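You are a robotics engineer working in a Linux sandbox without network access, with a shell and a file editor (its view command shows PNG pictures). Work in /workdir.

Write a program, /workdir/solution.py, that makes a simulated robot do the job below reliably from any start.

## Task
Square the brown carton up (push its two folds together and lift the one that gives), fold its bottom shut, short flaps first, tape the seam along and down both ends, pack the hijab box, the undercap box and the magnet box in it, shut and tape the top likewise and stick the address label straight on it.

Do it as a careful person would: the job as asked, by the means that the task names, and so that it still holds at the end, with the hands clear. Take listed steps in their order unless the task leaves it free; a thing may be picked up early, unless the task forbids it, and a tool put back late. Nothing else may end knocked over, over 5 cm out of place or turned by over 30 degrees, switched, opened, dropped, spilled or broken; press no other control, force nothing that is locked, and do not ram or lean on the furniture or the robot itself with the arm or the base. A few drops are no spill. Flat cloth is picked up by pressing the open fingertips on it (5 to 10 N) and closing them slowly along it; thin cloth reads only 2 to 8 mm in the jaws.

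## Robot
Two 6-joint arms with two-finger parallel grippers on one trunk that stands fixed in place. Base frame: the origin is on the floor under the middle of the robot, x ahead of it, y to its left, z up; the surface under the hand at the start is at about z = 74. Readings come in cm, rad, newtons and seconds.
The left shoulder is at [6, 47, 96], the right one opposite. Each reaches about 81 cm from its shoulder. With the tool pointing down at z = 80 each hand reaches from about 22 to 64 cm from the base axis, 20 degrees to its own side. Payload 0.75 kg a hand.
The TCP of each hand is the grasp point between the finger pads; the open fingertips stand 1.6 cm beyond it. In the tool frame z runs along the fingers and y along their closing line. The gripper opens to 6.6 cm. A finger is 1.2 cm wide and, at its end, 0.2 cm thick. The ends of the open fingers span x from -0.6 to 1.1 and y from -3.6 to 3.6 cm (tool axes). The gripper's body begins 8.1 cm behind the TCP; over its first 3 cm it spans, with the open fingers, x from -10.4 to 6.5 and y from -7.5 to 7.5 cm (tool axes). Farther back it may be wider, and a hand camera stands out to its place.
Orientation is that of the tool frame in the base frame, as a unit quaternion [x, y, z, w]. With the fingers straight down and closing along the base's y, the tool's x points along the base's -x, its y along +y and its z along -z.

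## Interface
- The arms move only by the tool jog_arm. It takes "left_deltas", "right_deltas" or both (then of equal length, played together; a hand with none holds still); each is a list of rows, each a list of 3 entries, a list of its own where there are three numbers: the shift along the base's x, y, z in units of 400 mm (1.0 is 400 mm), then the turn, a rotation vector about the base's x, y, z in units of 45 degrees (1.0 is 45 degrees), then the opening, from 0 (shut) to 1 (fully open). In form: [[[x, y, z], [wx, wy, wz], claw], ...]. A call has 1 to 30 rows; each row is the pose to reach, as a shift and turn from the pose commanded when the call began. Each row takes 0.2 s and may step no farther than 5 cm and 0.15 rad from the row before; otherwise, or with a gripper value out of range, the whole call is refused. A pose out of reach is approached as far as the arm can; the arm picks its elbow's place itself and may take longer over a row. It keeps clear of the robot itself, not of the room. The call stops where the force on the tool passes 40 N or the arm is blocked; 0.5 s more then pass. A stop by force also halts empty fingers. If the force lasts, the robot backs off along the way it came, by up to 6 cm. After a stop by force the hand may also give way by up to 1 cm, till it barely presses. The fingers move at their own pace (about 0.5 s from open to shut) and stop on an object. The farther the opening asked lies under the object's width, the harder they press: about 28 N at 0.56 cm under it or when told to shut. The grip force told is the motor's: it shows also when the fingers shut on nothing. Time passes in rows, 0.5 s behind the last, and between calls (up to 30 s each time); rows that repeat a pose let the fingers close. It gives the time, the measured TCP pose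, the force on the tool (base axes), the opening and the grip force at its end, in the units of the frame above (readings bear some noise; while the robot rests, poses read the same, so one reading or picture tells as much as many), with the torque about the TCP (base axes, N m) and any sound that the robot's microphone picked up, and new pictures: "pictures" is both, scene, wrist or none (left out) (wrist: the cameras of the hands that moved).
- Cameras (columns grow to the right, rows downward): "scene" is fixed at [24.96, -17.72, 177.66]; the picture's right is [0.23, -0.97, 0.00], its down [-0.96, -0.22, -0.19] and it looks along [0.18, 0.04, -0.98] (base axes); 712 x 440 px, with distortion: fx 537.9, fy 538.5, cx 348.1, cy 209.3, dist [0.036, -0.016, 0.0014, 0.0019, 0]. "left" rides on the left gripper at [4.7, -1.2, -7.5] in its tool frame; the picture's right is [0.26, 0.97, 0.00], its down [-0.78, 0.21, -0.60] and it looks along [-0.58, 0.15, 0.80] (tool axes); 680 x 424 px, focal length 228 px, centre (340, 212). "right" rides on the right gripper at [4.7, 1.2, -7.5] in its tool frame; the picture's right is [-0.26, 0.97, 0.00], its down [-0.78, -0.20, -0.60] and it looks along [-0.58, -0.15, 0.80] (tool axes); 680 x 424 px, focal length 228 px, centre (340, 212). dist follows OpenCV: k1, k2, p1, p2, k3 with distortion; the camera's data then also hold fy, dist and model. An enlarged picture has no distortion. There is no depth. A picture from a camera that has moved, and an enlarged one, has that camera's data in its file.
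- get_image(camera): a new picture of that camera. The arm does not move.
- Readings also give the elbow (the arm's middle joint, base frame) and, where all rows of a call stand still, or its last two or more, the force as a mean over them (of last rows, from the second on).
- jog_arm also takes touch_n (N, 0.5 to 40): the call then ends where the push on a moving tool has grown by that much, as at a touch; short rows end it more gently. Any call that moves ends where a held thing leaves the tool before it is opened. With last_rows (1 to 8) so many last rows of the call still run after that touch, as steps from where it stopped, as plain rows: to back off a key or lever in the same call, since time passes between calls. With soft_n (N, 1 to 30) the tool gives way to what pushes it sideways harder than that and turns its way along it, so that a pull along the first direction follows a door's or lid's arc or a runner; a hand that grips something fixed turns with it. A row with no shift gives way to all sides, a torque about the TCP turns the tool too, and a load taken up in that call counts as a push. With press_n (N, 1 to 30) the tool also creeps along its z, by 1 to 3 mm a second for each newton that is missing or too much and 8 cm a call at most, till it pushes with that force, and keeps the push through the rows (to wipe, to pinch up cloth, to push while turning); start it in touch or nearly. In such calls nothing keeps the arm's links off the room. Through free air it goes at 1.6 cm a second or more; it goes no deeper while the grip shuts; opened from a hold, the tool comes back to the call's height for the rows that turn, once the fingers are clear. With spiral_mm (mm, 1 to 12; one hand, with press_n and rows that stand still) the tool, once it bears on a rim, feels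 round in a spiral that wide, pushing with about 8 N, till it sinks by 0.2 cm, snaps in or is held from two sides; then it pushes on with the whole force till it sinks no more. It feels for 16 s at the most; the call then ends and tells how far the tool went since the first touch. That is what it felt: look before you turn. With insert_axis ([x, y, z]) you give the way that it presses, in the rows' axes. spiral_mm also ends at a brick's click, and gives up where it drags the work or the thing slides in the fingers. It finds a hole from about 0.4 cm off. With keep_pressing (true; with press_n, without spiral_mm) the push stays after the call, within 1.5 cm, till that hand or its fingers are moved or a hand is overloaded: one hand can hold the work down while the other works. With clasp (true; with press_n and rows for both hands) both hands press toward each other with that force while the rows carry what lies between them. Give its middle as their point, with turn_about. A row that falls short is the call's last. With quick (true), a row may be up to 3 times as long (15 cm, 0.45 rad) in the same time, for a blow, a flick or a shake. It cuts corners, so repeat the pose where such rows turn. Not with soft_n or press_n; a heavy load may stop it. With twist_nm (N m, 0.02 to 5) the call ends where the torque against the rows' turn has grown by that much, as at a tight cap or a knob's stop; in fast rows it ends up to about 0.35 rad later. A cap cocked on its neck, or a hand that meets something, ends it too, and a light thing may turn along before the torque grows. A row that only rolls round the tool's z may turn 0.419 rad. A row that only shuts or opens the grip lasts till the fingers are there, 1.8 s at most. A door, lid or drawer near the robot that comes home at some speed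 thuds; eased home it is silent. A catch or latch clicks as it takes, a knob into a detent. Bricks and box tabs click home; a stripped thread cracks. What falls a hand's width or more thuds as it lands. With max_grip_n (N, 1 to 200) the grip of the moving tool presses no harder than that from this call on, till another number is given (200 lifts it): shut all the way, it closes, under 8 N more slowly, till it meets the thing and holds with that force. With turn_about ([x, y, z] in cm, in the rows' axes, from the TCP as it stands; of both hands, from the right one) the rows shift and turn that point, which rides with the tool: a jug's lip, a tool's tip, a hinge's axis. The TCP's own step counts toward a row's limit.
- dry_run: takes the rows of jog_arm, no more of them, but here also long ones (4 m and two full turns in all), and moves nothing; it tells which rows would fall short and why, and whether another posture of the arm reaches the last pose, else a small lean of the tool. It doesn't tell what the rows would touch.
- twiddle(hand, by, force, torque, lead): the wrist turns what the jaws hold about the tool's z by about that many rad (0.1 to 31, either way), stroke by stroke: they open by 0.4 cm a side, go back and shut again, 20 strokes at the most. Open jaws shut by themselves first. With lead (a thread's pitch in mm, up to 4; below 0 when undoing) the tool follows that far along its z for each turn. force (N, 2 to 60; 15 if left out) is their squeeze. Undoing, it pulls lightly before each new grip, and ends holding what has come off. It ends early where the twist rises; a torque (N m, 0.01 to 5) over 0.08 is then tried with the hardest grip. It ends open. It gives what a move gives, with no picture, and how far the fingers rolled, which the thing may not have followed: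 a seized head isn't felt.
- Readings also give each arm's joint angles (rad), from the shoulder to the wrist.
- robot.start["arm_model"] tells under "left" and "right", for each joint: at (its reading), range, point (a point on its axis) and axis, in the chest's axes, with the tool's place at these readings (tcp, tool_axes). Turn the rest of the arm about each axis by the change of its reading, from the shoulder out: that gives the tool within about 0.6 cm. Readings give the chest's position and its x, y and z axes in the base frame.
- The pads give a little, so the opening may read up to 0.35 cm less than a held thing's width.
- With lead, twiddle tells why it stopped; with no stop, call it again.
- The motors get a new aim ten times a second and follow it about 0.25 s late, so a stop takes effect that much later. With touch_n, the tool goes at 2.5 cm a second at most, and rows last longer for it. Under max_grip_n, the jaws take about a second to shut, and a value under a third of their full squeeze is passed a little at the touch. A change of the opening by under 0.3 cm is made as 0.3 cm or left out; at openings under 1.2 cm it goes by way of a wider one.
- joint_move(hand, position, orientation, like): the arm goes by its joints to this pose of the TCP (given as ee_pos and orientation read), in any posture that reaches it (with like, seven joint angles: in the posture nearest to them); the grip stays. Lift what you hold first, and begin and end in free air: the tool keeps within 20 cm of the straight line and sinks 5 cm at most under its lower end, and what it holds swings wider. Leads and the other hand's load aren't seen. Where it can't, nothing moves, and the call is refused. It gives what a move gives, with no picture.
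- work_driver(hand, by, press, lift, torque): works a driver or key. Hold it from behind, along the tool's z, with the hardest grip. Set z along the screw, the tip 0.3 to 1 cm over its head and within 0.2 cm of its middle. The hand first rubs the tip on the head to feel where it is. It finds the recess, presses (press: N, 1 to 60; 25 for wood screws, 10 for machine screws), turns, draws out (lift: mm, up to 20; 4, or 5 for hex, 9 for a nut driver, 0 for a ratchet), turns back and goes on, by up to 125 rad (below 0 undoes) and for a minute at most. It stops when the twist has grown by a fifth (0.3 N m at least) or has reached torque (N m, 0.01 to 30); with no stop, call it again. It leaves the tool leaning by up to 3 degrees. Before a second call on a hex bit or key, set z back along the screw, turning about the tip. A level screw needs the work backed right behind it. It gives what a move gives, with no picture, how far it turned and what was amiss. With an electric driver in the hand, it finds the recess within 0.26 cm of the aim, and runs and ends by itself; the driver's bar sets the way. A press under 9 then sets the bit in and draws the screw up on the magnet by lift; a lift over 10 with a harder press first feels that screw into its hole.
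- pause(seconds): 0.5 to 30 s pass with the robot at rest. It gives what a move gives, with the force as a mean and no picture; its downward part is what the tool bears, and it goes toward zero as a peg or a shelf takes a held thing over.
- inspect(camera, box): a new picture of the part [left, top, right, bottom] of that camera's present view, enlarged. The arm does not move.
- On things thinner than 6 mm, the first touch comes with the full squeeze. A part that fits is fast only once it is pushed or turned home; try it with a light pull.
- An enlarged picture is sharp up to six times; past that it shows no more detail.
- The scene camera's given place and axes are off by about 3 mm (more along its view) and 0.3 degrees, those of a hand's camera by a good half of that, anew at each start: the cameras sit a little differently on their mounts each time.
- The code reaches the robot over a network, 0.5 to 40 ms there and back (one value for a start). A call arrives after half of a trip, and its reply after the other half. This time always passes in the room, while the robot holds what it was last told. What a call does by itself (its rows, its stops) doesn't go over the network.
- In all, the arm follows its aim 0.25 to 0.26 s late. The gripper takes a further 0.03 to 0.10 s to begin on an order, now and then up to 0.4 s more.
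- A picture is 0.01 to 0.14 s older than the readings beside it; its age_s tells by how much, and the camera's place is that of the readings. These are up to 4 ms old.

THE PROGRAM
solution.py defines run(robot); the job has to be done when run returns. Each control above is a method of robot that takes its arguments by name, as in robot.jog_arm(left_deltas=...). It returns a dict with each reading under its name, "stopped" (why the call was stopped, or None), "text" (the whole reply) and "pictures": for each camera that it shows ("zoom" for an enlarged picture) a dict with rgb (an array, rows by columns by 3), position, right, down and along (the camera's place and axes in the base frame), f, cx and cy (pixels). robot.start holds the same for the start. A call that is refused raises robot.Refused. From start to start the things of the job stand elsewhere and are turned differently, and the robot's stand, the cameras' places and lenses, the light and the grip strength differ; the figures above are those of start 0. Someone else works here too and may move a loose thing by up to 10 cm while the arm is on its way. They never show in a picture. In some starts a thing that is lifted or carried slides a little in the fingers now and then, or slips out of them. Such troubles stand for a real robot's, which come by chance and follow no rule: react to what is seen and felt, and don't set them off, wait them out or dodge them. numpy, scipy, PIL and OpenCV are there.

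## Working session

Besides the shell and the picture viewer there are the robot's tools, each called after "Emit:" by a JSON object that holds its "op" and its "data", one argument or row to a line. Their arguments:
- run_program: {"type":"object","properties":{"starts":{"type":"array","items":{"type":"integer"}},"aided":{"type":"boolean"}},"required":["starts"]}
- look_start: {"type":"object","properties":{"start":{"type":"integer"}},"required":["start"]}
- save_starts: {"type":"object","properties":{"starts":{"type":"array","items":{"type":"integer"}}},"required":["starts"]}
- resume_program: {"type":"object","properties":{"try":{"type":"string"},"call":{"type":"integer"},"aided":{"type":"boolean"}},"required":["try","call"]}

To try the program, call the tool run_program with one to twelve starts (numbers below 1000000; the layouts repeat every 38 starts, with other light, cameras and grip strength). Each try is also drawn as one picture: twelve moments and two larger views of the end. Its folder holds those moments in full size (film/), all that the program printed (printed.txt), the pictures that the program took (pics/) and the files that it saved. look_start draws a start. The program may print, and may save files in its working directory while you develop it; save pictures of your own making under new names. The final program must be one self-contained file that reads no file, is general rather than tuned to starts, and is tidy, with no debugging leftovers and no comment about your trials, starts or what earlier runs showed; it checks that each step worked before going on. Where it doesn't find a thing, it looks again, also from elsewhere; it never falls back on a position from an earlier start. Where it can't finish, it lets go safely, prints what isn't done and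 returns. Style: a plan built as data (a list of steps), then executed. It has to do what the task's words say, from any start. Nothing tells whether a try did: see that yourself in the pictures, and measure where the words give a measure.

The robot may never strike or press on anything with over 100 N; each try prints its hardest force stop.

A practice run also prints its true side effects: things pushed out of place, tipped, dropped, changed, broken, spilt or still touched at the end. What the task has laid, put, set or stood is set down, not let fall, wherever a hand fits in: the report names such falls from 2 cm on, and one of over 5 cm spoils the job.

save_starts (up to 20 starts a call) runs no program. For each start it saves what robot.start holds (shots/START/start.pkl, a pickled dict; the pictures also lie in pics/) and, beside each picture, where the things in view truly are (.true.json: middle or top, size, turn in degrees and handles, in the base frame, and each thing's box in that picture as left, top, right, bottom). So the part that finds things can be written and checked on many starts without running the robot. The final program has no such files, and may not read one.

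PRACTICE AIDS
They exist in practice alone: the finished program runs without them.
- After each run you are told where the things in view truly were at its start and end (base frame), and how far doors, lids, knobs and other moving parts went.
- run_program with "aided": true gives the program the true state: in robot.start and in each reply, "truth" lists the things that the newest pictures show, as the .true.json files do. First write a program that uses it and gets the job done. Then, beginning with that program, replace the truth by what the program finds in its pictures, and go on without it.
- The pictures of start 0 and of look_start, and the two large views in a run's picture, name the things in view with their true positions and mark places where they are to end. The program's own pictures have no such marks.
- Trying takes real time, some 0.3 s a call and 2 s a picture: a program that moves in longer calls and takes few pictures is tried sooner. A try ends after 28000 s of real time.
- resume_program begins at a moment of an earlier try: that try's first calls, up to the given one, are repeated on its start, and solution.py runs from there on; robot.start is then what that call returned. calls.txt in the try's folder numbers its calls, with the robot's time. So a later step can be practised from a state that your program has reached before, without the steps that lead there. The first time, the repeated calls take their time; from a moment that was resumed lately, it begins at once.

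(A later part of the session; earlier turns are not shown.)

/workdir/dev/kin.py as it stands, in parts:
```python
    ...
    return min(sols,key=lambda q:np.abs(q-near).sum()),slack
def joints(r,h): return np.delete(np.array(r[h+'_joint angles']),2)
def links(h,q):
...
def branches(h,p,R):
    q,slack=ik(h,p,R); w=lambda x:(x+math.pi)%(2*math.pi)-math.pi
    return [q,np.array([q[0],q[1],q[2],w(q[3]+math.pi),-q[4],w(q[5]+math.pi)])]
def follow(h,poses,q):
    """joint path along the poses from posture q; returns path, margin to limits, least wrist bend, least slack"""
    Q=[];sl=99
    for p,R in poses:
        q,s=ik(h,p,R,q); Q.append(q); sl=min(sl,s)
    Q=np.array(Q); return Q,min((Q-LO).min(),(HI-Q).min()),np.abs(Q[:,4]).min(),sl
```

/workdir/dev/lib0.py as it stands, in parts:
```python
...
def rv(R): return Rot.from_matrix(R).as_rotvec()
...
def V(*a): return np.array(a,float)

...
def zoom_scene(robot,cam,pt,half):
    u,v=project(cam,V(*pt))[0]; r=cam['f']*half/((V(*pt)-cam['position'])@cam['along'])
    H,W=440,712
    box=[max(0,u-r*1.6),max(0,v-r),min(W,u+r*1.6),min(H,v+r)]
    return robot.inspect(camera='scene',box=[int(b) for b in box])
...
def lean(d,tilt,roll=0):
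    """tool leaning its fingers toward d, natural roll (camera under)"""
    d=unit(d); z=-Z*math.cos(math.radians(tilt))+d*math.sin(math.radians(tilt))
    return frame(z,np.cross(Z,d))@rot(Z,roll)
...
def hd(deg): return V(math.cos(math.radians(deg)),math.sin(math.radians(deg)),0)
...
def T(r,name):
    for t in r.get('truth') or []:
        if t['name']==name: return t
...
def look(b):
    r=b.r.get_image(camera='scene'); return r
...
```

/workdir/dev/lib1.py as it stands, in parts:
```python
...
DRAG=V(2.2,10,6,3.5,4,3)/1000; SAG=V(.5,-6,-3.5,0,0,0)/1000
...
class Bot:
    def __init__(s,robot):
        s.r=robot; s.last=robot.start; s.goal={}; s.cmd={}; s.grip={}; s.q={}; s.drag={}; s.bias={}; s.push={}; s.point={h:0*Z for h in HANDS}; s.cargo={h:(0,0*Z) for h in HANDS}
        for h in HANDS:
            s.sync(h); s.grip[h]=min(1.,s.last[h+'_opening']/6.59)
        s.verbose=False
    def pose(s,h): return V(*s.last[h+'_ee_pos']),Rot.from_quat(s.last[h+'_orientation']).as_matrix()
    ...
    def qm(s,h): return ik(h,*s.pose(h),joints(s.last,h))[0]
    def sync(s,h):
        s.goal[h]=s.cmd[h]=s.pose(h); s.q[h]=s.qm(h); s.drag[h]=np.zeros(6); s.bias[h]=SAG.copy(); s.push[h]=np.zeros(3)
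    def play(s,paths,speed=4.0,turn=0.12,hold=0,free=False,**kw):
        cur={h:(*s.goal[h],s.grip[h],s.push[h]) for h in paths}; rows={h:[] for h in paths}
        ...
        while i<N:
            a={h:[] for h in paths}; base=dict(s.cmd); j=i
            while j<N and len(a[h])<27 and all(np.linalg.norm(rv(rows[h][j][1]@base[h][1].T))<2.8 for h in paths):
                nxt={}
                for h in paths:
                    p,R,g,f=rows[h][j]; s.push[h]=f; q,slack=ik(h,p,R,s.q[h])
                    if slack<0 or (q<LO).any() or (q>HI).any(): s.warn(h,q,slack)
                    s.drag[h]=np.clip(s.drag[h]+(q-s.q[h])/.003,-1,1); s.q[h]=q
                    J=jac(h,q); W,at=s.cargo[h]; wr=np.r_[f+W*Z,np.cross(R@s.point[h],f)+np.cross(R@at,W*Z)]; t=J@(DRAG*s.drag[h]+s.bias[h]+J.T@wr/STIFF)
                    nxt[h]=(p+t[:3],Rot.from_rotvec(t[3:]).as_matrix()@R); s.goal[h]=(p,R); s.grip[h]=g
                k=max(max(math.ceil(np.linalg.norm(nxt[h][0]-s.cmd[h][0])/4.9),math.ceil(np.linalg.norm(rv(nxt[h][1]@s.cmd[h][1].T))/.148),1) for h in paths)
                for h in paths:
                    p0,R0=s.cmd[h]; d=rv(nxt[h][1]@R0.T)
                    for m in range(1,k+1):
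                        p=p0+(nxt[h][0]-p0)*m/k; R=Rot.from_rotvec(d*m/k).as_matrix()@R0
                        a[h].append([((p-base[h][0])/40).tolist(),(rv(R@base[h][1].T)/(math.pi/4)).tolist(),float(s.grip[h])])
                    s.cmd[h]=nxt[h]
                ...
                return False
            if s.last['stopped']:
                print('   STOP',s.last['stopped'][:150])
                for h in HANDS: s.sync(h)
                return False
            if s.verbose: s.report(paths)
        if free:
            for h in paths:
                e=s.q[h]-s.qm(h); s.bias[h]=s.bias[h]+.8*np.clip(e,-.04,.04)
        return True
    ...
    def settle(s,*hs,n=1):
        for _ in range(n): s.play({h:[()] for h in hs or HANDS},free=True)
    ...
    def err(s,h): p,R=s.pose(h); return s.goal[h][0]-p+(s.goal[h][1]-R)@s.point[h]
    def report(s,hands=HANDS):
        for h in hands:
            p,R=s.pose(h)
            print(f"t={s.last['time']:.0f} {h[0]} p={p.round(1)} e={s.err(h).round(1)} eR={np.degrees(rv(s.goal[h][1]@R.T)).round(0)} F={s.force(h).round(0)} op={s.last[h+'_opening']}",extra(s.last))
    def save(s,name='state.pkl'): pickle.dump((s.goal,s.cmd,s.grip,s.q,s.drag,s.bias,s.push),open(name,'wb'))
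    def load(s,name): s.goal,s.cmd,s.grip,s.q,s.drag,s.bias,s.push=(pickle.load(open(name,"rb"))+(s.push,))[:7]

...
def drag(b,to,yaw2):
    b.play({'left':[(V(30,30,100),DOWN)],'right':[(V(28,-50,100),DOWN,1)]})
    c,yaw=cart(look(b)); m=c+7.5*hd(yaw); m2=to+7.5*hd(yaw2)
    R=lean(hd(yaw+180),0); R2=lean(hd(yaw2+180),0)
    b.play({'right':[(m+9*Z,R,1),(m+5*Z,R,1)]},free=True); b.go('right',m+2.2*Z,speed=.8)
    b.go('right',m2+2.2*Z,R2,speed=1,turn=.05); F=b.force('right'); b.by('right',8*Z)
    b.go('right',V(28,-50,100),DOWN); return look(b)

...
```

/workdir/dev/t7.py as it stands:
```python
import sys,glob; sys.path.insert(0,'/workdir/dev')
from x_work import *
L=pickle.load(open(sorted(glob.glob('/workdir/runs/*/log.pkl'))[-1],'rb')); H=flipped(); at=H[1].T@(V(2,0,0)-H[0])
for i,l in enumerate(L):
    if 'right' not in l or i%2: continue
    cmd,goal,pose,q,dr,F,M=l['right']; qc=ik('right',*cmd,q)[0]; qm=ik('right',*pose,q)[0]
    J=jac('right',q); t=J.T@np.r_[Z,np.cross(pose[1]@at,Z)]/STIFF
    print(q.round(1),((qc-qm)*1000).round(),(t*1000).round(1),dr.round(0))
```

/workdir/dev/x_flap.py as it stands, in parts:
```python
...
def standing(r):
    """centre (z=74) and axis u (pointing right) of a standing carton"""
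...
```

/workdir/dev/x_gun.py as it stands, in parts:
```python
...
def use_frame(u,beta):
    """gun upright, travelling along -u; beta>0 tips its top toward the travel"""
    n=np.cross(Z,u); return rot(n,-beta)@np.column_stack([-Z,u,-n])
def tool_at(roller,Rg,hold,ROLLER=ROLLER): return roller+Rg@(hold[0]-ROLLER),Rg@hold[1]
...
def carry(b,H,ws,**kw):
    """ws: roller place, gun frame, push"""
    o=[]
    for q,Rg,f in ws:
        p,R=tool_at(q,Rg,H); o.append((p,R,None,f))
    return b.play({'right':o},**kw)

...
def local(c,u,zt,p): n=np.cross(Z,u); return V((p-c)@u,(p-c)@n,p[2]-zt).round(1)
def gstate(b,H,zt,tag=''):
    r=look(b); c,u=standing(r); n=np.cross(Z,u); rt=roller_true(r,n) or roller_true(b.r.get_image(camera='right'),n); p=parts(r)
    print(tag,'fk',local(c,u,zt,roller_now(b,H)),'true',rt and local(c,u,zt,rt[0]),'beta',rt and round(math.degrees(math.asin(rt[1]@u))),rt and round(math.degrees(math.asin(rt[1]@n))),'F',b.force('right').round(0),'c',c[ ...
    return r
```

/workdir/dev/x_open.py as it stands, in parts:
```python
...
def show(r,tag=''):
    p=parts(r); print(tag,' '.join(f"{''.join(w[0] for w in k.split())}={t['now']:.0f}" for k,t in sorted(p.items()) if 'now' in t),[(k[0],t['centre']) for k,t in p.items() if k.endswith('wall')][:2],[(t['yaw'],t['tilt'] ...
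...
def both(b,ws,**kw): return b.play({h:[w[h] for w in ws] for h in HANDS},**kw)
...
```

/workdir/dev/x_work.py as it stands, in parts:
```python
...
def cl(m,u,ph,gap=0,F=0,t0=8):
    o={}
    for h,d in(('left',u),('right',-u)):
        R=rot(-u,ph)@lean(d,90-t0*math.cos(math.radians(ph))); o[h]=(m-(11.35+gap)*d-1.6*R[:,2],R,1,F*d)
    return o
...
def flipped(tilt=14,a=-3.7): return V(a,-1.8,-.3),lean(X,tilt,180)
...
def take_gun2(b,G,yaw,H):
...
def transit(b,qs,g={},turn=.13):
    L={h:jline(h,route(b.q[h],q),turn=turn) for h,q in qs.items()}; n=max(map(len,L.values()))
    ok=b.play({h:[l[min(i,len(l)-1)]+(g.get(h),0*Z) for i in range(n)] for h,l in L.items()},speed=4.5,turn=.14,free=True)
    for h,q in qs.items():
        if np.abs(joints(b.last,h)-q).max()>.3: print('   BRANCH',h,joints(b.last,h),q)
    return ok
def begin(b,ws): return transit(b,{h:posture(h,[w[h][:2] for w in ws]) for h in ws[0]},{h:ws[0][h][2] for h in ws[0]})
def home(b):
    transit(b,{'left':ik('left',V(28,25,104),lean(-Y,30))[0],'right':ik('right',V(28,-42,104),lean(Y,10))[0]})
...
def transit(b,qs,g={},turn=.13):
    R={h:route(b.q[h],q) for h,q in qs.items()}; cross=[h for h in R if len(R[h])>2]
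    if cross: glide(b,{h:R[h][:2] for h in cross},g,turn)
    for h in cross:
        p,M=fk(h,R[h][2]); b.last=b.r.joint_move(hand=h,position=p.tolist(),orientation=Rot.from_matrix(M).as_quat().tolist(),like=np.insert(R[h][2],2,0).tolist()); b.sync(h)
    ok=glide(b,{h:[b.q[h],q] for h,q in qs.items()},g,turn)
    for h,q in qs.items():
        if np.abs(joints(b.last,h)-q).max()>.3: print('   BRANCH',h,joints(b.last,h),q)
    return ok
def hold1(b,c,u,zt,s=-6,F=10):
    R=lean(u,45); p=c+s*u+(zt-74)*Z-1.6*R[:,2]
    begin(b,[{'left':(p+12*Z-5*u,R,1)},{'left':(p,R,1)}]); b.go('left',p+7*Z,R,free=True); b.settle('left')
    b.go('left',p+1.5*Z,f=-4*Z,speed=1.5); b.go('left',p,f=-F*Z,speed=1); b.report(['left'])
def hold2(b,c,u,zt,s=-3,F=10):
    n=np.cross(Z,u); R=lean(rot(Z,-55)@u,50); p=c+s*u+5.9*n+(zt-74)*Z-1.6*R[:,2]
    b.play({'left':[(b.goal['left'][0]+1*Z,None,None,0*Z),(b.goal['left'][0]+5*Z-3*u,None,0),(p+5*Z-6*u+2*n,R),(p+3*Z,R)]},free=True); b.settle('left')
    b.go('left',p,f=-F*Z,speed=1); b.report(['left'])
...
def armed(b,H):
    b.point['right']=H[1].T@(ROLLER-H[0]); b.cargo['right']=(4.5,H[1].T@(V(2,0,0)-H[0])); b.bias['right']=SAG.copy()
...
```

Emit:
{"op": "resume_program", "data": {
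  "try": "048_start22",
  "call": 99,
  "aided": true
}}

```text
start 22: the program ran to its end; ended at 270 s after 52 calls; force stops 0; side effects: swap gun is still touched; picture: runs/055_start22/film.png
truly, at the start (base frame, cm): brown carton middle [38.6, -7.2, 74.2], turned -85.0 degrees; hijab box middle [48.9, 30.0, 75.9], turned -92.0 degrees; brown carton inside top [34.2, -7.5, 81.8], turned -85.0 degrees; undercap box middle [47.6, 11.6, 75.7], turned 17.0 degrees; magnet box middle [34.1, 22.8, 75.3], turned -104.0 degrees; address label middle [60.0, 24.3, 81.5], turned -60.0 degrees; rung bracket middle [38.3, 40.5, 76.1], turned -90.0 degrees; brown carton left bottom flap middle [29.9, -4.4, 74.8], turned to 0.0 degrees (shut 90.0, open 0.0); brown carton front bottom flap middle [29.8, -7.9, 74.2], turned to 0.0 degrees (shut 90.0, open 0.0); rung bracket middle [44.1, 40.5, 76.1], turned -86.0 degrees; brown carton left wall middle [38.4, -3.7, 74.8], turned to 2.0 degrees (shut 90.0, open 0.0); rung bracket middle [32.5, 40.5, 76.1], turned -94.0 degrees; rung bracket middle [49.9, 40.5, 76.1], turned -94.0 degrees; brown carton back bottom flap middle [31.0, -22.8, 75.1], turned to 0.0 degrees (shut 90.0, open 0.0); brown carton back wall middle [39.9, -22.1, 75.1], turned to 178.0 degrees (shut 90.0, open 0.0); rung middle [46.5, 45.7, 75.9], turned 0.0 degrees
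truly, at the end (base frame, cm): brown carton middle [33.6, -8.3, 86.6], turned -64.0 degrees; hijab box middle [48.9, 30.0, 75.9], turned -92.0 degrees; brown carton inside top [40.6, -5.0, 91.1], turned -64.0 degrees; undercap box middle [47.6, 11.6, 75.7], turned 17.0 degrees; magnet box middle [34.1, 22.8, 75.3], turned -104.0 degrees; address label middle [60.0, 24.3, 81.5], turned -60.0 degrees; red tape gun middle [50.2, -26.3, 104.9], turned -75.0 degrees; brown carton right bottom flap middle [44.0, -11.9, 91.1], turned to 93.2 degrees (shut 90.0, open 0.0); brown carton back bottom flap middle [45.1, -3.6, 94.2], turned to 50.1 degrees (shut 90.0, open 0.0); brown carton front bottom flap middle [36.4, -7.0, 94.0], turned to 53.2 degrees (shut 90.0, open 0.0); brown carton back wall middle [47.8, -2.3, 86.6], turned to 92.6 degrees (shut 90.0, open 0.0); brown carton left bottom flap middle [37.4, 1.3, 91.0], turned to 94.3 degrees (shut 90.0, open 0.0); rung bracket middle [32.5, 40.5, 76.1], turned -94.0 degrees; rung bracket middle [38.3, 40.5, 76.1], turned -90.0 degrees; brown carton back top flap middle [47.7, -2.3, 77.8], turned to 1.8 degrees (shut 90.0, open 0.0); brown carton front top flap middle [33.6, -8.4, 77.8], turned to -0.5 degrees (shut 90.0, open 0.0)
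truly, parts that move: brown carton left bottom flap turns from 90 (shut) to 0 (open) degrees: 0 at the start, 0 to 94.3 on the way, 94.3 at the end; brown carton front bottom flap turns from 90 (shut) to 0 (open) degrees: 0 at the start, 0 to 53.2 on the way, 53.2 at the end; brown carton left wall turns from 90 (shut) to 0 (open) degrees: 2 at the start, 2 to 87.4 on the way, 87.4 at the end; brown carton back bottom flap turns from 90 (shut) to 0 (open) degrees: 0 at the start, 0 to 50.1 on the way, 50.1 at the end; brown carton back wall turns from 90 (shut) to 0 (open) degrees: 178 at the start, 92.6 to 178 on the way, 92.6 at the end; brown carton right bottom flap turns from 90 (shut) to 0 (open) degrees: 93.2 at the start, 93.2 to 93.2 on the way, 93.2 at the end; brown carton left top flap turns from 90 (shut) to 0 (open) degrees: -0 at the start, -0 to -0 on the way, -0 at the end; brown carton back top flap turns from 90 (shut) to 0 (open) degrees: 1.8 at the start, 1.8 to 1.8 on the way, 1.8 at the end
rt by 0.6 cm and 0.017 rad)
   WARN right [ 0.5  -0.18  1.92 -3.56 -0.07  3.69] 21.1
   REACH right hand out of reach, approached as far as the arm can: row 2 (row 2: joint 6 at its end (1 is at the shoulder); short by 1.1 cm and 0.017 rad)
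   WARN right [ 0.5  -0.19  1.92 -3.46 -0.07  3.59] 21.1
   REACH right hand out of reach, approached as far as the arm can: row 1 (row 1: joint 6 at its end (1 is at the shoulder); short by 1.2 cm and 0.017 rad)
   WARN right [ 0.51 -0.19  1.91 -3.6  -0.07  3.71] 20.9
   REACH right hand out of reach, approached as far as the arm can: row 1 (row 1: joint 6 at its end (1 is at the shoulder); short by 1.1 cm and 0.017 rad)
   WARN right [ 0.47 -0.19  1.9  -2.94 -0.07  3.06] 20.7
   WARN right [ 0.51 -0.19  1.9  -3.63 -0.08  3.74] 20.7
   REACH right hand out of reach, approached as far as the arm can: row 1 (row 1: joint 6 at its end (1 is at the shoulder); short by 1.2 cm and 0.017 rad)
   WARN right [ 0.52 -0.2   1.9  -3.61 -0.08  3.71] 20.6
   REACH right hand out of reach, approached as far as the arm can: row 1 (row 1: joint 6 at its end (1 is at the shoulder); short by 1.4 cm and 0.035 rad)
   WARN right [ 0.48 -0.2   1.89 -2.97 -0.07  3.09] 20.5
   WARN right [ 0.52 -0.2   1.89 -3.65 -0.08  3.75] 20.5
   REACH right hand out of reach, approached as far as the arm can: row 1 (row 1: joint 6 at its end (1 is at the shoulder); short by 1.1 cm and 0.035 rad)
   WARN right [ 0.52 -0.2   1.89 -3.59 -0.08  3.68] 20.4
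   REACH right hand out of reach, approached as far as the arm can: row 1 (row 1: joint 6 at its end (1 is at the shoulder); short by 1.3 cm and 0.035 rad)
   WARN right [ 0.48 -0.21  1.89 -2.94 -0.07  3.05] 20.4
   WARN right [ 0.53 -0.2   1.88 -3.61 -0.08  3.71] 20.3
   REACH right hand out of reach, approached as far as the arm can: row 1 (row 1: joint 6 at its end (1 is at the shoulder); short by 1.2 cm and 0.035 rad)
   WARN right [ 0.48 -0.21  1.87 -2.94 -0.07  3.06] 20.1
   WARN right [ 0.52 -0.21  1.87 -3.5  -0.08  3.6 ] 20.1
   REACH right hand out of reach, approached as far as the arm can: row 1 (row 1: joint 6 at its end (1 is at the shoulder); short by 1.3 cm and 0.035 rad)
   WARN right [ 0.49 -0.22  1.87 -3.   -0.07  3.11] 20.0
   WARN right [ 0.52 -0.21  1.88 -3.5  -0.09  3.58] 20.1
   REACH right hand out of reach, approached as far as the arm can: row 1 (row 1: joint 6 at its end (1 is at the shoulder); short by 1.7 cm and 0.052 rad)
   WARN right [ 0.49 -0.22  1.87 -2.98 -0.07  3.08] 20.0
```

```bash
cd /workdir; python dev/t7.py
```

```text
[ 0.6 -0.1  2.1  0.6 -0.3 -0.7] [-17.  20. -24. -56.   7.  45.] [ 0.  -1.8 -2.  -3.9 -4.2 -2.5] [-1.  1. -1. -1.  1.  1.]
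[ 0.3  0.   2.2 -0.4 -0.4  0.5] [-22.  28. -15. -75. -12.  65.] [ 0.  -1.9 -1.9  1.4 -4.6 -0.8] [-1.  1.  1. -1. -1.  1.]
[ 0.1  0.1  2.2 -0.7 -0.7  1. ] [-22.  38. -45. -61. -21.  51.] [ 0.  -1.8 -1.7  5.7 -4.3  1.2] [-1.  1. -1. -1. -1.  1.]
[-0.   0.3  2.2 -0.8 -0.9  1.3] [-20.  48. -58. -55. -25.  49.] [ 0.  -1.8 -1.5  7.2 -4.4  2.6] [-1.  1. -1. -1. -1.  1.]
[-0.   0.2  2.2 -0.9 -0.8  1.4] [-17.  16. -49. -46. -31.  44.] [ 0.  -1.8 -1.6  8.1 -4.1  2.6] [-1. -1. -1. -1.  1.  1.]
[-0.   0.1  2.1 -1.1 -0.7  1.6] [-18.  12. -40. -39. -39.  40.] [ 0.  -1.8 -1.7  9.1 -3.5  2.6] [-1. -1. -1. -1.  1.  1.]
[ 0.1 -0.1  2.  -1.5 -0.4  1.9] [-16.   0. -28. -19. -36.  22.] [ 0.  -1.8 -2.   7.5 -1.1  1.2] [ 1. -1. -1. -1.  1.  1.]
[ 0.4 -0.2  1.9 -2.4 -0.1  2.5] [ -0.   2.   1.  65.   4. -62.] [ 0.  -1.9 -2.1  0.2  3.4 -0.8] [0. 0. 0. 0. 0. 0.]
[ 0.5 -0.2  1.9 -2.9 -0.1  3. ] [ -3.  -5.   6. 117.  -1. -99.] [ 0.  -1.9 -2.2 -0.6  4.7 -1. ] [0. 0. 0. 0. 0. 0.]
[ 0.5 -0.2  1.9 -3.  -0.1  3.1] [ -1.  -3.   7.  53.   6. -52.] [ 0.  -1.9 -2.2 -0.6  4.8 -1. ] [0. 0. 0. 0. 0. 0.]
[ 0.5 -0.2  1.9 -3.  -0.1  3.1] [  1.  -1.   0.  11.   1. -12.] [ 0.  -1.9 -2.2 -0.7  4.8 -1. ] [0. 0. 0. 0. 0. 0.]
[ 0.5 -0.2  1.9 -3.  -0.1  3.1] [ -3.  -4.  -0.  23.   0. -24.] [ 0.  -1.9 -2.2 -0.7  4.8 -1.1] [0. 0. 0. 0. 0. 0.]
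[ 0.5 -0.2  1.9 -3.  -0.1  3.1] [  1.  -2.  -2. -38.   2.  39.] [ 0.  -1.9 -2.2 -0.7  4.8 -1.1] [0. 0. 0. 0. 0. 0.]
[ 0.5 -0.2  1.9 -3.  -0.1  3.1] [ -3.  -4.   0.  91.   1. -93.] [ 0.  -1.9 -2.2 -0.7  4.9 -1.1] [0. 0. 0. 0. 0. 0.]
[ 0.5 -0.2  1.9 -3.  -0.1  3.1] [  0.  -1.   8.  17.   9. -17.] [ 0.  -1.9 -2.2 -0.7  4.9 -1.1] [0. 0. 0. 0. 0. 0.]
[ 0.5 -0.2  1.9 -3.  -0.1  3.1] [ -3.  -1.  -2.  84.  -1. -82.] [ 0.  -1.9 -2.2 -0.8  4.9 -1.1] [0. 0. 0. 0. 0. 0.]
[ 0.5 -0.2  1.9 -3.  -0.1  3.1] [  2.  -1.  -2. -35.   1.  35.] [ 0.  -1.9 -2.2 -0.8  4.9 -1.1] [0. 0. 0. 0. 0. 0.]
[ 0.5 -0.2  1.9 -3.  -0.1  3.1] [ 0. -4. -1.  1.  7. -0.] [ 0.  -1.9 -2.2 -0.8  4.9 -1.2] [0. 0. 0. 0. 0. 0.]
[ 0.1 -0.1  1.9 -1.4 -0.5  1.9] [ -5.  40. -11. -30. -24.  28.] [ 0.  -1.8 -2.   7.9 -1.2  1.2] [-1.  1. -0.  1. -1.  1.]
[-0.   0.1  2.1 -1.1 -0.7  1.6] [-11.  60. -27. -31. -35.  21.] [ 0.  -1.8 -1.8  9.4 -3.5  2.6] [-1.  1.  1.  1. -1. -1.]
[-0.   0.2  2.2 -0.9 -0.8  1.4] [ -9.  64. -36. -38. -26.  27.] [ 0.  -1.8 -1.6  8.5 -4.1  2.6] [-1.  1.  1.  1. -1. -1.]
[-0.   0.2  2.2 -0.8 -0.9  1.3] [ -9.  66. -42. -41. -20.  28.] [ 0.  -1.8 -1.5  7.4 -4.4  2.6] [-1.  1.  1.  1. -1. -1.]
[ 0.1  0.1  2.2 -0.8 -0.7  1.1] [  2.  31. -32. -24.  -3.  15.] [ 0.  -1.8 -1.7  6.  -4.2  1.3] [ 1. -1.  1.  1.  1. -1.]
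[ 0.3 -0.   2.2 -0.4 -0.4  0.5] [  4.  23. -28.   1.  13.  -3.] [ 0.  -1.8 -1.9  1.9 -4.5 -0.7] [ 1. -1.  1.  1.  1. -1.]
[ 0.5 -0.1  2.1  0.5 -0.2 -0.6] [  0.  25. -28.  31. -13. -31.] [ 0.  -1.8 -2.  -3.6 -4.4 -2.5] [ 1. -1. -1.  1.  1. -1.]
```

```bash
cd /workdir; python - <<'E'
s=open('dev/x_work.py').read()
s=s.replace("like=np.insert(R[h][2],2,0).tolist()); b.sync(h)","like=np.insert(R[h][2],2,0).tolist()); b.sync(h); b.cmd[h]=b.goal[h]=(p,M)")
open('dev/x_work.py','w').write(s)
E
cat > dev/t5.py <<'E'
import sys; sys.path.insert(0,'/workdir/dev')
from x_work import *
def path(c,u,zt,H,b1=60):
    W=[(17,-5,-40),(12.5,-5,-40),(12.5,-1,-40),(13.2,2.4,-30),(10.5,1.2,-10),(0,1.2,10),(-10.5,1.2,45),(-13,1.5,b1),(-12.5,-5,b1),(-12.5,-5,42),(-15,-4,42),(-15,4,30),(0,5,0)]
    W=np.array(W,float); t=np.linspace(0,len(W)-1,100); W=np.array([np.interp(t,range(len(W)),W[:,i]) for i in range(3)]).T
    return [tool_at(c+s*u+(zt-74+z)*Z,use_frame(u,be),H) for s,z,be in W]
if __name__=='__main__':
 for tilt in(8,14):
  H=flipped(tilt)
  for c in(V(40,-8,74),V(40,-11,74),V(43,-10,74)):
    for yaw in(-74,-68,-62):
        o=[]; u=hd(yaw); n=np.cross(Z,u)
        for zt in(91.85,84.8):
            P=path(c,u,zt,H); q=min(branches('right',*P[0]),key=lambda q:q[4])
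            Q,m,w,s=follow('right',P,q); R=lean(rot(Z,-50)@u,52); sl=ik('left',c-4*u+5.9*n+(zt-74)*Z-1.6*R[:,2],R)[1]
            o.append(f"m{m:.2f} w{w:.2f} s{s:.0f} q5 {Q[:,3].min():.1f}..{Q[:,3].max():.1f} q7 {Q[:,5].min():.1f}..{Q[:,5].max():.1f} L{sl:.0f}")
        print(tilt,c[:2],yaw,' | '.join(o))
E
python dev/t5.py
```

```text
8 [40. -8.] -74 m-0.09 w0.42 s-2 q5 -0.4..1.7 q7 -2.8..0.9 L0 | m-0.20 w0.69 s-2 q5 -0.3..1.7 q7 -2.7..0.8 L1
8 [40. -8.] -68 m0.16 w0.37 s1 q5 -0.6..1.7 q7 -2.7..1.0 L3 | m0.04 w0.63 s1 q5 -0.5..1.6 q7 -2.5..0.9 L3
8 [40. -8.] -62 m0.33 w0.34 s4 q5 -0.7..1.6 q7 -2.5..1.1 L5 | m0.20 w0.59 s5 q5 -0.6..1.5 q7 -2.3..1.0 L6
8 [ 40. -11.] -74 m0.14 w0.38 s0 q5 -0.5..1.7 q7 -2.7..1.0 L-2 | m0.03 w0.67 s1 q5 -0.4..1.6 q7 -2.5..0.8 L-1
8 [ 40. -11.] -68 m0.31 w0.35 s4 q5 -0.7..1.6 q7 -2.5..1.1 L1 | m0.19 w0.62 s4 q5 -0.6..1.5 q7 -2.3..0.9 L2
8 [ 40. -11.] -62 m0.44 w0.33 s7 q5 -0.8..1.6 q7 -2.3..1.2 L3 | m0.31 w0.58 s8 q5 -0.7..1.5 q7 -2.2..1.0 L4
8 [ 43. -10.] -74 m-0.05 w0.38 s-1 q5 -0.5..1.7 q7 -2.8..1.0 L-3 | m-0.11 w0.65 s-0 q5 -0.4..1.7 q7 -2.7..0.8 L-3
8 [ 43. -10.] -68 m0.25 w0.34 s2 q5 -0.7..1.7 q7 -2.5..1.1 L-1 | m0.13 w0.60 s3 q5 -0.6..1.5 q7 -2.4..0.9 L-0
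8 [ 43. -10.] -62 m0.39 w0.32 s6 q5 -0.8..1.6 q7 -2.4..1.2 L2 | m0.26 w0.53 s6 q5 -0.7..1.5 q7 -2.2..1.1 L2
14 [40. -8.] -74 m-0.07 w0.23 s-4 q5 -0.6..1.9 q7 -2.8..1.1 L0 | m-0.19 w0.50 s-4 q5 -0.5..1.8 q7 -2.7..0.9 L1
14 [40. -8.] -68 m-0.07 w0.19 s-1 q5 -0.8..1.8 q7 -2.8..1.2 L3 | m-0.14 w0.45 s-0 q5 -0.6..1.7 q7 -2.7..1.0 L3
14 [40. -8.] -62 m0.26 w0.16 s2 q5 -1.0..1.8 q7 -2.6..1.4 L5 | m0.15 w0.41 s3 q5 -0.8..1.7 q7 -2.4..1.1 L6
14 [ 40. -11.] -74 m-0.07 w0.20 s-1 q5 -0.7..1.8 q7 -2.8..1.1 L-2 | m-0.19 w0.47 s-1 q5 -0.6..1.7 q7 -2.7..0.9 L-1
14 [ 40. -11.] -68 m0.24 w0.17 s2 q5 -1.0..1.8 q7 -2.6..1.4 L1 | m0.13 w0.44 s3 q5 -0.7..1.7 q7 -2.4..1.0 L2
14 [ 40. -11.] -62 m0.39 w0.15 s5 q5 -1.2..1.7 q7 -2.5..1.5 L3 | m0.27 w0.40 s6 q5 -0.9..1.6 q7 -2.3..1.2 L4
14 [ 43. -10.] -74 m-0.07 w0.20 s-3 q5 -0.7..1.9 q7 -2.8..1.1 L-3 | m-0.19 w0.46 s-2 q5 -0.6..1.8 q7 -2.7..0.9 L-3
14 [ 43. -10.] -68 m0.15 w0.17 s0 q5 -0.9..1.8 q7 -2.7..1.4 L-1 | m0.06 w0.42 s1 q5 -0.7..1.7 q7 -2.5..1.1 L-0
14 [ 43. -10.] -62 m0.34 w0.14 s4 q5 -1.2..1.8 q7 -2.5..1.5 L2 | m0.22 w0.38 s5 q5 -0.9..1.6 q7 -2.3..1.2 L2
```

```bash
cd /workdir; cat >> dev/x_work.py <<'E'
def shift(b,c,u,to,u2,z):
    m=c+(z-74)*Z; m2=to+(z-74)*Z; a0=math.degrees(math.atan2(u[1],u[0])); a1=math.degrees(math.atan2(u2[1],u2[0]))
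    A=[cl(m+17*Z,u,0,6,t0=25),cl(m+2*Z,u,0,4),cl(m,u,0,2)]; B=[cl(m+(m2-m)*k/6+1.5*Z,hd(a0+(a1-a0)*k/6),0,F=5) for k in range(7)]
    E=[cl(m2,u2,0),cl(m2,u2,0,3),cl(m2+18*Z,u2,0,5,t0=25)]
    begin(b,A+B+E); both(b,A[1:],free=True); b.settle()
    both(b,[cl(m,u,0),cl(m,u,0,F=5)],speed=1)
    both(b,B,speed=2,turn=.08); show(look(b),'moved'); both(b,[cl(m2-.3*Z,u2,0,F=5)],speed=1)
    both(b,E[:2],speed=1); both(b,E[2:]); home(b); show(look(b),'set')
E
cat > solution.py <<'E'
import sys; sys.path.insert(0,'/workdir/dev')
from x_work import *
def run(robot):
    robot.start.update(robot.pause(seconds=.5))
    b=Bot(robot)
    for h in HANDS:
        p,R=b.pose(h); p=p+3*Z; b.last=robot.joint_move(hand=h,position=p.tolist(),orientation=Rot.from_matrix(R).as_quat().tolist(),like=b.last[h+'_joint angles']); b.sync(h); b.cmd[h]=b.goal[h]=(p,R)
    home(b); r=look(b); show(r); c,u=standing(r)
    shift(b,c,u,V(40,-9,74),hd(-52),86)
    H=flipped(7,-3.4); take_gun2(b,V(59.9,-46.1,76.9),10,H); c,u=standing(look(b)); print(c,u)
    p,R=tool_at(c+20*u+15*Z,use_frame(u,-35),H); q=min(branches('right',p,R),key=lambda q:q[4]); print(b.q['right'],q)
    transit(b,{'right':q},turn=.1); b.report(['right']); b.bias['right']=SAG.copy(); zt=91.85
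    gstate(b,H,91.85); b.save(); del LOG[:]
    P=[(20,-6,-45),(20,-2,-45),(18,2,-45),(18,2,-30),(18,2,0),(18,2,20),(22,2,45),(22,-3,45)]
    for s,z,be in P+P[-2::-1]:
        carry(b,H,[(c+s*u+(zt-74+z)*Z,use_frame(u,be),0*Z)],speed=1.2,turn=.06); b.play({'right':[()]})
    pickle.dump(LOG,open('log.pkl','wb'))
E
sed -i 's/H=flipped(); at/H=flipped(7,-3.4); at/; s/or i%2: continue/or i%2==0: continue/' dev/t7.py
```

```text
(no output)
```

Emit:
{"op": "resume_program", "data": {
  "try": "036_start22",
  "call": 83,
  "aided": true
}}

```text
start 22: the program ran to its end; ended at 275 s after 66 calls; force stops 0; side effects: swap gun is still touched; swap gun does not stay where it was left; picture: runs/056_start22/film.png
truly, at the start (base frame, cm): brown carton middle [38.6, -7.2, 74.2], turned -85.0 degrees; hijab box middle [48.9, 30.0, 75.9], turned -92.0 degrees; brown carton inside top [34.2, -7.5, 81.8], turned -85.0 degrees; undercap box middle [47.6, 11.6, 75.7], turned 17.0 degrees; magnet box middle [34.1, 22.8, 75.3], turned -104.0 degrees; address label middle [60.0, 24.3, 81.5], turned -60.0 degrees; rung bracket middle [38.3, 40.5, 76.1], turned -90.0 degrees; brown carton left bottom flap middle [29.9, -4.4, 74.8], turned to 0.0 degrees (shut 90.0, open 0.0); brown carton front bottom flap middle [29.8, -7.9, 74.2], turned to 0.0 degrees (shut 90.0, open 0.0); rung bracket middle [44.1, 40.5, 76.1], turned -86.0 degrees; brown carton left wall middle [38.4, -3.7, 74.8], turned to 2.0 degrees (shut 90.0, open 0.0); rung bracket middle [32.5, 40.5, 76.1], turned -94.0 degrees; rung bracket middle [49.9, 40.5, 76.1], turned -94.0 degrees; brown carton back bottom flap middle [31.0, -22.8, 75.1], turned to 0.0 degrees (shut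 90.0, open 0.0); brown carton back wall middle [39.9, -22.1, 75.1], turned to 178.0 degrees (shut 90.0, open 0.0); rung middle [46.5, 45.7, 75.9], turned 0.0 degrees
truly, at the end (base frame, cm): brown carton middle [34.0, -14.2, 86.6], turned -54.0 degrees; hijab box middle [48.9, 30.0, 75.9], turned -92.0 degrees; brown carton inside top [40.2, -9.7, 91.1], turned -54.0 degrees; undercap box middle [47.6, 11.6, 75.7], turned 17.0 degrees; magnet box middle [34.1, 22.8, 75.3], turned -104.0 degrees; address label middle [60.0, 24.3, 81.5], turned -60.0 degrees; red tape gun middle [62.2, -37.0, 90.9], turned 129.0 degrees; brown carton right bottom flap middle [44.3, -15.5, 91.0], turned to 95.2 degrees (shut 90.0, open 0.0); brown carton left wall middle [33.4, -0.4, 86.6], turned to 92.4 degrees (shut 90.0, open 0.0); brown carton left bottom flap middle [35.8, -3.4, 90.9], turned to 96.1 degrees (shut 90.0, open 0.0); rung bracket middle [32.5, 40.5, 76.1], turned -94.0 degrees; rung bracket middle [38.3, 40.5, 76.1], turned -90.0 degrees; leaflet middle [74.5, -7.7, 87.3], turned -99.0 degrees; ring cap middle [63.5, -67.5, 74.7], turned 90.0 degrees; rung bracket middle [44.1, 40.5, 76.1], turned -86.0 degrees; brown carton front bottom flap middle [36.4, -12.5, 94.1], turned to 51.4 degrees (shut 90.0, open 0.0)
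truly, parts that move: brown carton left bottom flap turns from 90 (shut) to 0 (open) degrees: 0 at the start, 0 to 158.3 on the way, 96.1 at the end; brown carton front bottom flap turns from 90 (shut) to 0 (open) degrees: 0 at the start, 0 to 87.7 on the way, 51.4 at the end; brown carton left wall turns from 90 (shut) to 0 (open) degrees: 2 at the start, 2 to 135 on the way, 92.4 at the end; brown carton back bottom flap turns from 90 (shut) to 0 (open) degrees: 0 at the start, 0 to 90.6 on the way, 53.3 at the end; brown carton back wall turns from 90 (shut) to 0 (open) degrees: 178 at the start, 45 to 178 on the way, 87.6 at the end; brown carton back top flap turns from 90 (shut) to 0 (open) degrees: 0 at the start, -0.2 to 2 on the way, 0 at the end; brown carton front top flap turns from 90 (shut) to 0 (open) degrees: 0 at the start, 0 to 2.1 on the way, 2 at the end; brown carton left top flap turns from 90 (shut) to 0 (open) degrees: 0 at the start, 0 to 1.8 on the way, 1.3 at the end
 bbf=53 bw=90 fbf=52 lbf=96 ltf=1 lw=90 rbf=95 [('f', [31.4, -10.5, 86.6]), ('l', [40.1, -0.1, 86.6])] [(-95.0, 90)]
   posture left [ 0.5  0.3  1.7 -1.9 -1.   1.4] m0.44 w0.23 s15
   posture right [-0.  -0.1  2.2  1.2  1.3 -2. ] m0.05 w1.31 s1
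moved bbf=53 btf=0 bw=88 fbf=51 ftf=1 lbf=96 ltf=1 lw=92 rbf=95 [('f', [33.9, -14.0, 87.6]), ('l', [33.5, -0.1, 87.2])] [(-55.0, 89)]
set bbf=53 fbf=51 ftf=2 lbf=96 ltf=1 lw=92 rbf=95 [('f', [34.0, -14.2, 86.6]), ('l', [33.4, -0.4, 86.6])] [(-54.0, 90)]
[-0.04  0.51  1.36  0.03  1.15  2.92] (array([-0.04,  0.73,  1.48,  0.04,  0.81,  2.91]), 12.09146267024284)
t=223 r p=[ 57.1 -48.3  76.7] e=[-0.2 -0.2 -0.1] eR=[-0.  0.  0.] F=[-8.  1.  5.] op=2.18 
t=224 r p=[ 56.7 -48.3  79.8] e=[ 0.2 -0.2  0.8] eR=[-0. -1. -0.] F=[ 13.  -1. -12.] op=2.18 
([59.5, -46.0, 79.9], 11.0, 2, [[50.6, -49.5, 80.2]])
[40.2 -9.7 74. ] [ 0.63 -0.78  0.  ]
[-0.05  0.16  1.49  0.03  1.38  2.92] [-0.04  0.37  1.85 -1.12 -0.9   1.42]
t=238 r p=[ 60.6 -35.6 100.2] e=[0.4 0.6 1.4] eR=[ 1. -2.  0.] F=[-13.   1.  -2.] op=2.18 
 fk [20.2 -1.  -4.2] true [22.  -0.7 -4.4] beta -34 -1 F [-13.   1.  -2.] c [40.2 -9.7] -51 [51, 53]
```

```bash
cd /workdir; python dev/t7.py; grep -n get_image runs/056_start22/calls.txt | tail -2
```

```text
[-0.1  0.6  1.8 -1.1 -1.   1.5] [ -3. -12. -22.  10. -10.  13.] [ 0.  -2.  -1.4  9.6 -3.9  2.6] [-1.  1. -1.  1. -1.  1.]
[-0.1  0.5  1.8 -1.2 -1.   1.6] [ -1. -46. -16.   7.  -5.   8.] [ 0.  -2.  -1.5 10.4 -3.5  2.6] [-1. -1. -1. -1.  1.  1.]
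[-0.   0.4  1.8 -1.2 -0.9  1.7] [  3. -44.  -8.   7.  -4.  19.] [ 0.  -2.  -1.6 10.8 -3.3  2.6] [ 1. -1.  1. -1.  1.  1.]
[ 0.   0.2  1.9 -1.2 -0.8  1.5] [  2. -45.  -5.   5.  -1.   8.] [ 0.  -2.  -1.7  9.8 -2.9  1.2] [ 1. -1.  1. -1.  1. -1.]
[ 0.3  0.   2.  -1.  -0.5  0.9] [  6. -40.  -9.  10.   2. -11.] [ 0.  -2.  -2.   4.8 -3.  -1.7] [ 1. -1.  1.  1.  1. -1.]
[ 0.5 -0.   2.1 -0.5 -0.4  0.1] [  3. -39.  -8.   8.  -2. -28.] [ 0.  -1.9 -2.1 -0.  -4.3 -3.4] [ 1. -1.  1.  1.  1. -1.]
[ 0.6 -0.   2.2  0.  -0.5 -0.8] [  2. -15.  -5.  -2.  -6. -28.] [ 0.  -1.9 -2.  -3.6 -5.  -5. ] [ 1.  1.  1.  1. -1. -1.]
[ 0.6  0.1  2.2  0.  -0.6 -0.8] [ -3. -12.  -8. -14.  -6. -19.] [ 0.  -1.9 -1.8 -3.2 -5.  -5. ] [ 1.  1.  1.  1. -1. -0.]
[ 0.6 -0.   2.2  0.  -0.5 -0.8] [ -1. -38. -26.  -2.  -2. -18.] [ 0.  -1.9 -2.  -3.6 -5.  -5. ] [ 1. -1. -1.  1.  1. -1.]
[ 0.5 -0.   2.1 -0.5 -0.3  0.1] [ -2. -39. -17.   7. -14. -21.] [ 0.  -1.9 -2.  -0.1 -4.3 -3.4] [-1. -1. -1. -1.  1.  1.]
[ 0.3  0.   2.  -1.  -0.5  0.9] [  3.  -8. -23.  16.  -6. -15.] [ 0.  -2.  -2.   4.9 -2.9 -1.7] [-1.  1. -1. -1. -1.  1.]
[ 0.   0.2  1.9 -1.2 -0.8  1.5] [  3. -11. -18.  19.  -4.  -4.] [ 0.  -2.  -1.7  9.9 -2.9  1.2] [-1.  1. -1. -1. -1.  1.]
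[-0.   0.4  1.8 -1.2 -0.9  1.7] [ -5. -17. -17.   9. -10.  12.] [ 0.  -2.  -1.6 10.9 -3.3  2.6] [-1.  1. -1.  1. -1.  1.]
[-0.1  0.5  1.8 -1.2 -1.   1.6] [ -0. -10. -23.  15. -10.   5.] [ 0.  -2.  -1.5 10.5 -3.5  2.6] [-1.  1. -1.  1. -1. -1.]
[-0.1  0.6  1.8 -1.1 -1.   1.5] [ -1. -12. -10.   7.  -9.  12.] [ 0.  -2.  -1.4  9.6 -3.9  2.6] [-1.  1.  1.  1. -1. -1.]
114:114 227.2 s get_image
119:119 238.1 s get_image
```

```bash
cd /workdir; python - <<'E'
s=open('dev/lib1.py').read()
s=s.replace("s.push={}; s.point","s.push={}; s.trim={}; s.point")
s=s.replace("s.push[h]=np.zeros(3)\n","s.push[h]=np.zeros(3); s.trim[h]=np.zeros(6)\n",1)
s=s.replace("t=J@(DRAG*s.drag[h]+s.bias[h]+J.T@wr/STIFF)","t=s.trim[h]+J@(DRAG*(1+W/12)*s.drag[h]+s.bias[h]+J.T@wr/STIFF)")
s=s.replace("e=s.q[h]-s.qm(h); s.bias[h]=s.bias[h]+.8*np.clip(e,-.04,.04)","p,R=s.pose(h); s.trim[h]=s.trim[h]+.8*np.r_[np.clip(s.goal[h][0]-p,-1.5,1.5),np.clip(rv(s.goal[h][1]@R.T),-.06,.06)]")
open('dev/lib1.py','w').write(s)
E
cat >> dev/x_work.py <<'E'
def tape_pass(b,H,c,u,zt,off,bn=-45,bf=62,F=6):
    n=np.cross(Z,u); off=off.copy()
    def W(s,z,be,fu=0,fz=0): return (c+(s-off[0])*u-off[1]*n+(zt-74+z-off[2])*Z,use_frame(u,be),fu*u+fz*Z)
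    def mv(tag,*ws,**kw):
        ok=carry(b,H,[W(*w) for w in ws],speed=1.2,turn=.06,**kw); e=local(0*Z,u,0,b.err('right')); print('e',e,end=' '); gstate(b,H,zt,tag)
        b.trim['right'][:3]+=.7*e[1]*n; return e
    mv('near',(16.5,-5.5,bn)); b.settle('right',n=2)
    e=mv('press',(12.5,-5.5,bn),(12.5,-5.5,bn,-F)); off[0]+=e[0]; b.trim['right'][:3]+=0*u
    e=mv('up',(12.5,-3,bn,-F)); b.trim['right'][2]+=.7*e[2]
    e=mv('up',(12.5,-.6,bn,-F,1))
    mv('over',(12.5,.5,bn,-3,1),(12.2,1.8,bn+10,-1,1),(10.8,2.2,-20))
    e=mv('land',(10.3,1.2,-10,0,-3),(10,1.2,0,0,-F)); off[2]+=e[2]
    mv('top',(5,1.2,10,-1,-F-1)); mv('top',(1,1.2,10,-1,-F-1))
    hold2(b,c,u,zt)
    mv('top2',(-5,1.2,25,-1,-F)); e=mv('top2',(-9.8,1.2,45,-1,-F)); b.trim['right'][:3]+=.7*e[0]*u
    mv('edge',(-11.2,1.2,50,-1,-3),(-12.4,.9,bf-5,0,-1),(-12.8,0,bf,0,0))
    e=mv('wall',(-12.5,-.8,bf,2,0),(-12.5,-1.2,bf,F,0)); off[0]+=e[0]
    mv('down',(-12.5,-5.5,bf,F,-1))
    for be in(50,42,34):
        mv(f'cut{be}',(-12.5,-5.5,be,F,0))
        if 'snap' in b.last['text']: break
    mv('off',(-12.5,-5.5,45),(-15,-5,45),(-15,4,35))
E
cat > solution.py <<'E'
import sys; sys.path.insert(0,'/workdir/dev')
from x_work import *
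def run(robot):
    robot.start.update(robot.pause(seconds=.5))
    b=Bot(robot); b.load('/workdir/runs/056_start22/state.pkl'); zt=91.85; H=flipped(7,-3.4); armed(b,H)
    c,u=V(40.1,-9.6,74),hd(-53.5); n=np.cross(Z,u)
    hold1(b,c,u,zt,-7.5,12)
    tape_pass(b,H,c,u,zt,V(1,.6,-.3))
    b.save(); r=look(b); zoom_scene(robot,r['pictures']['scene'],c+16*Z,12)
E
```

```text
(no output)
```

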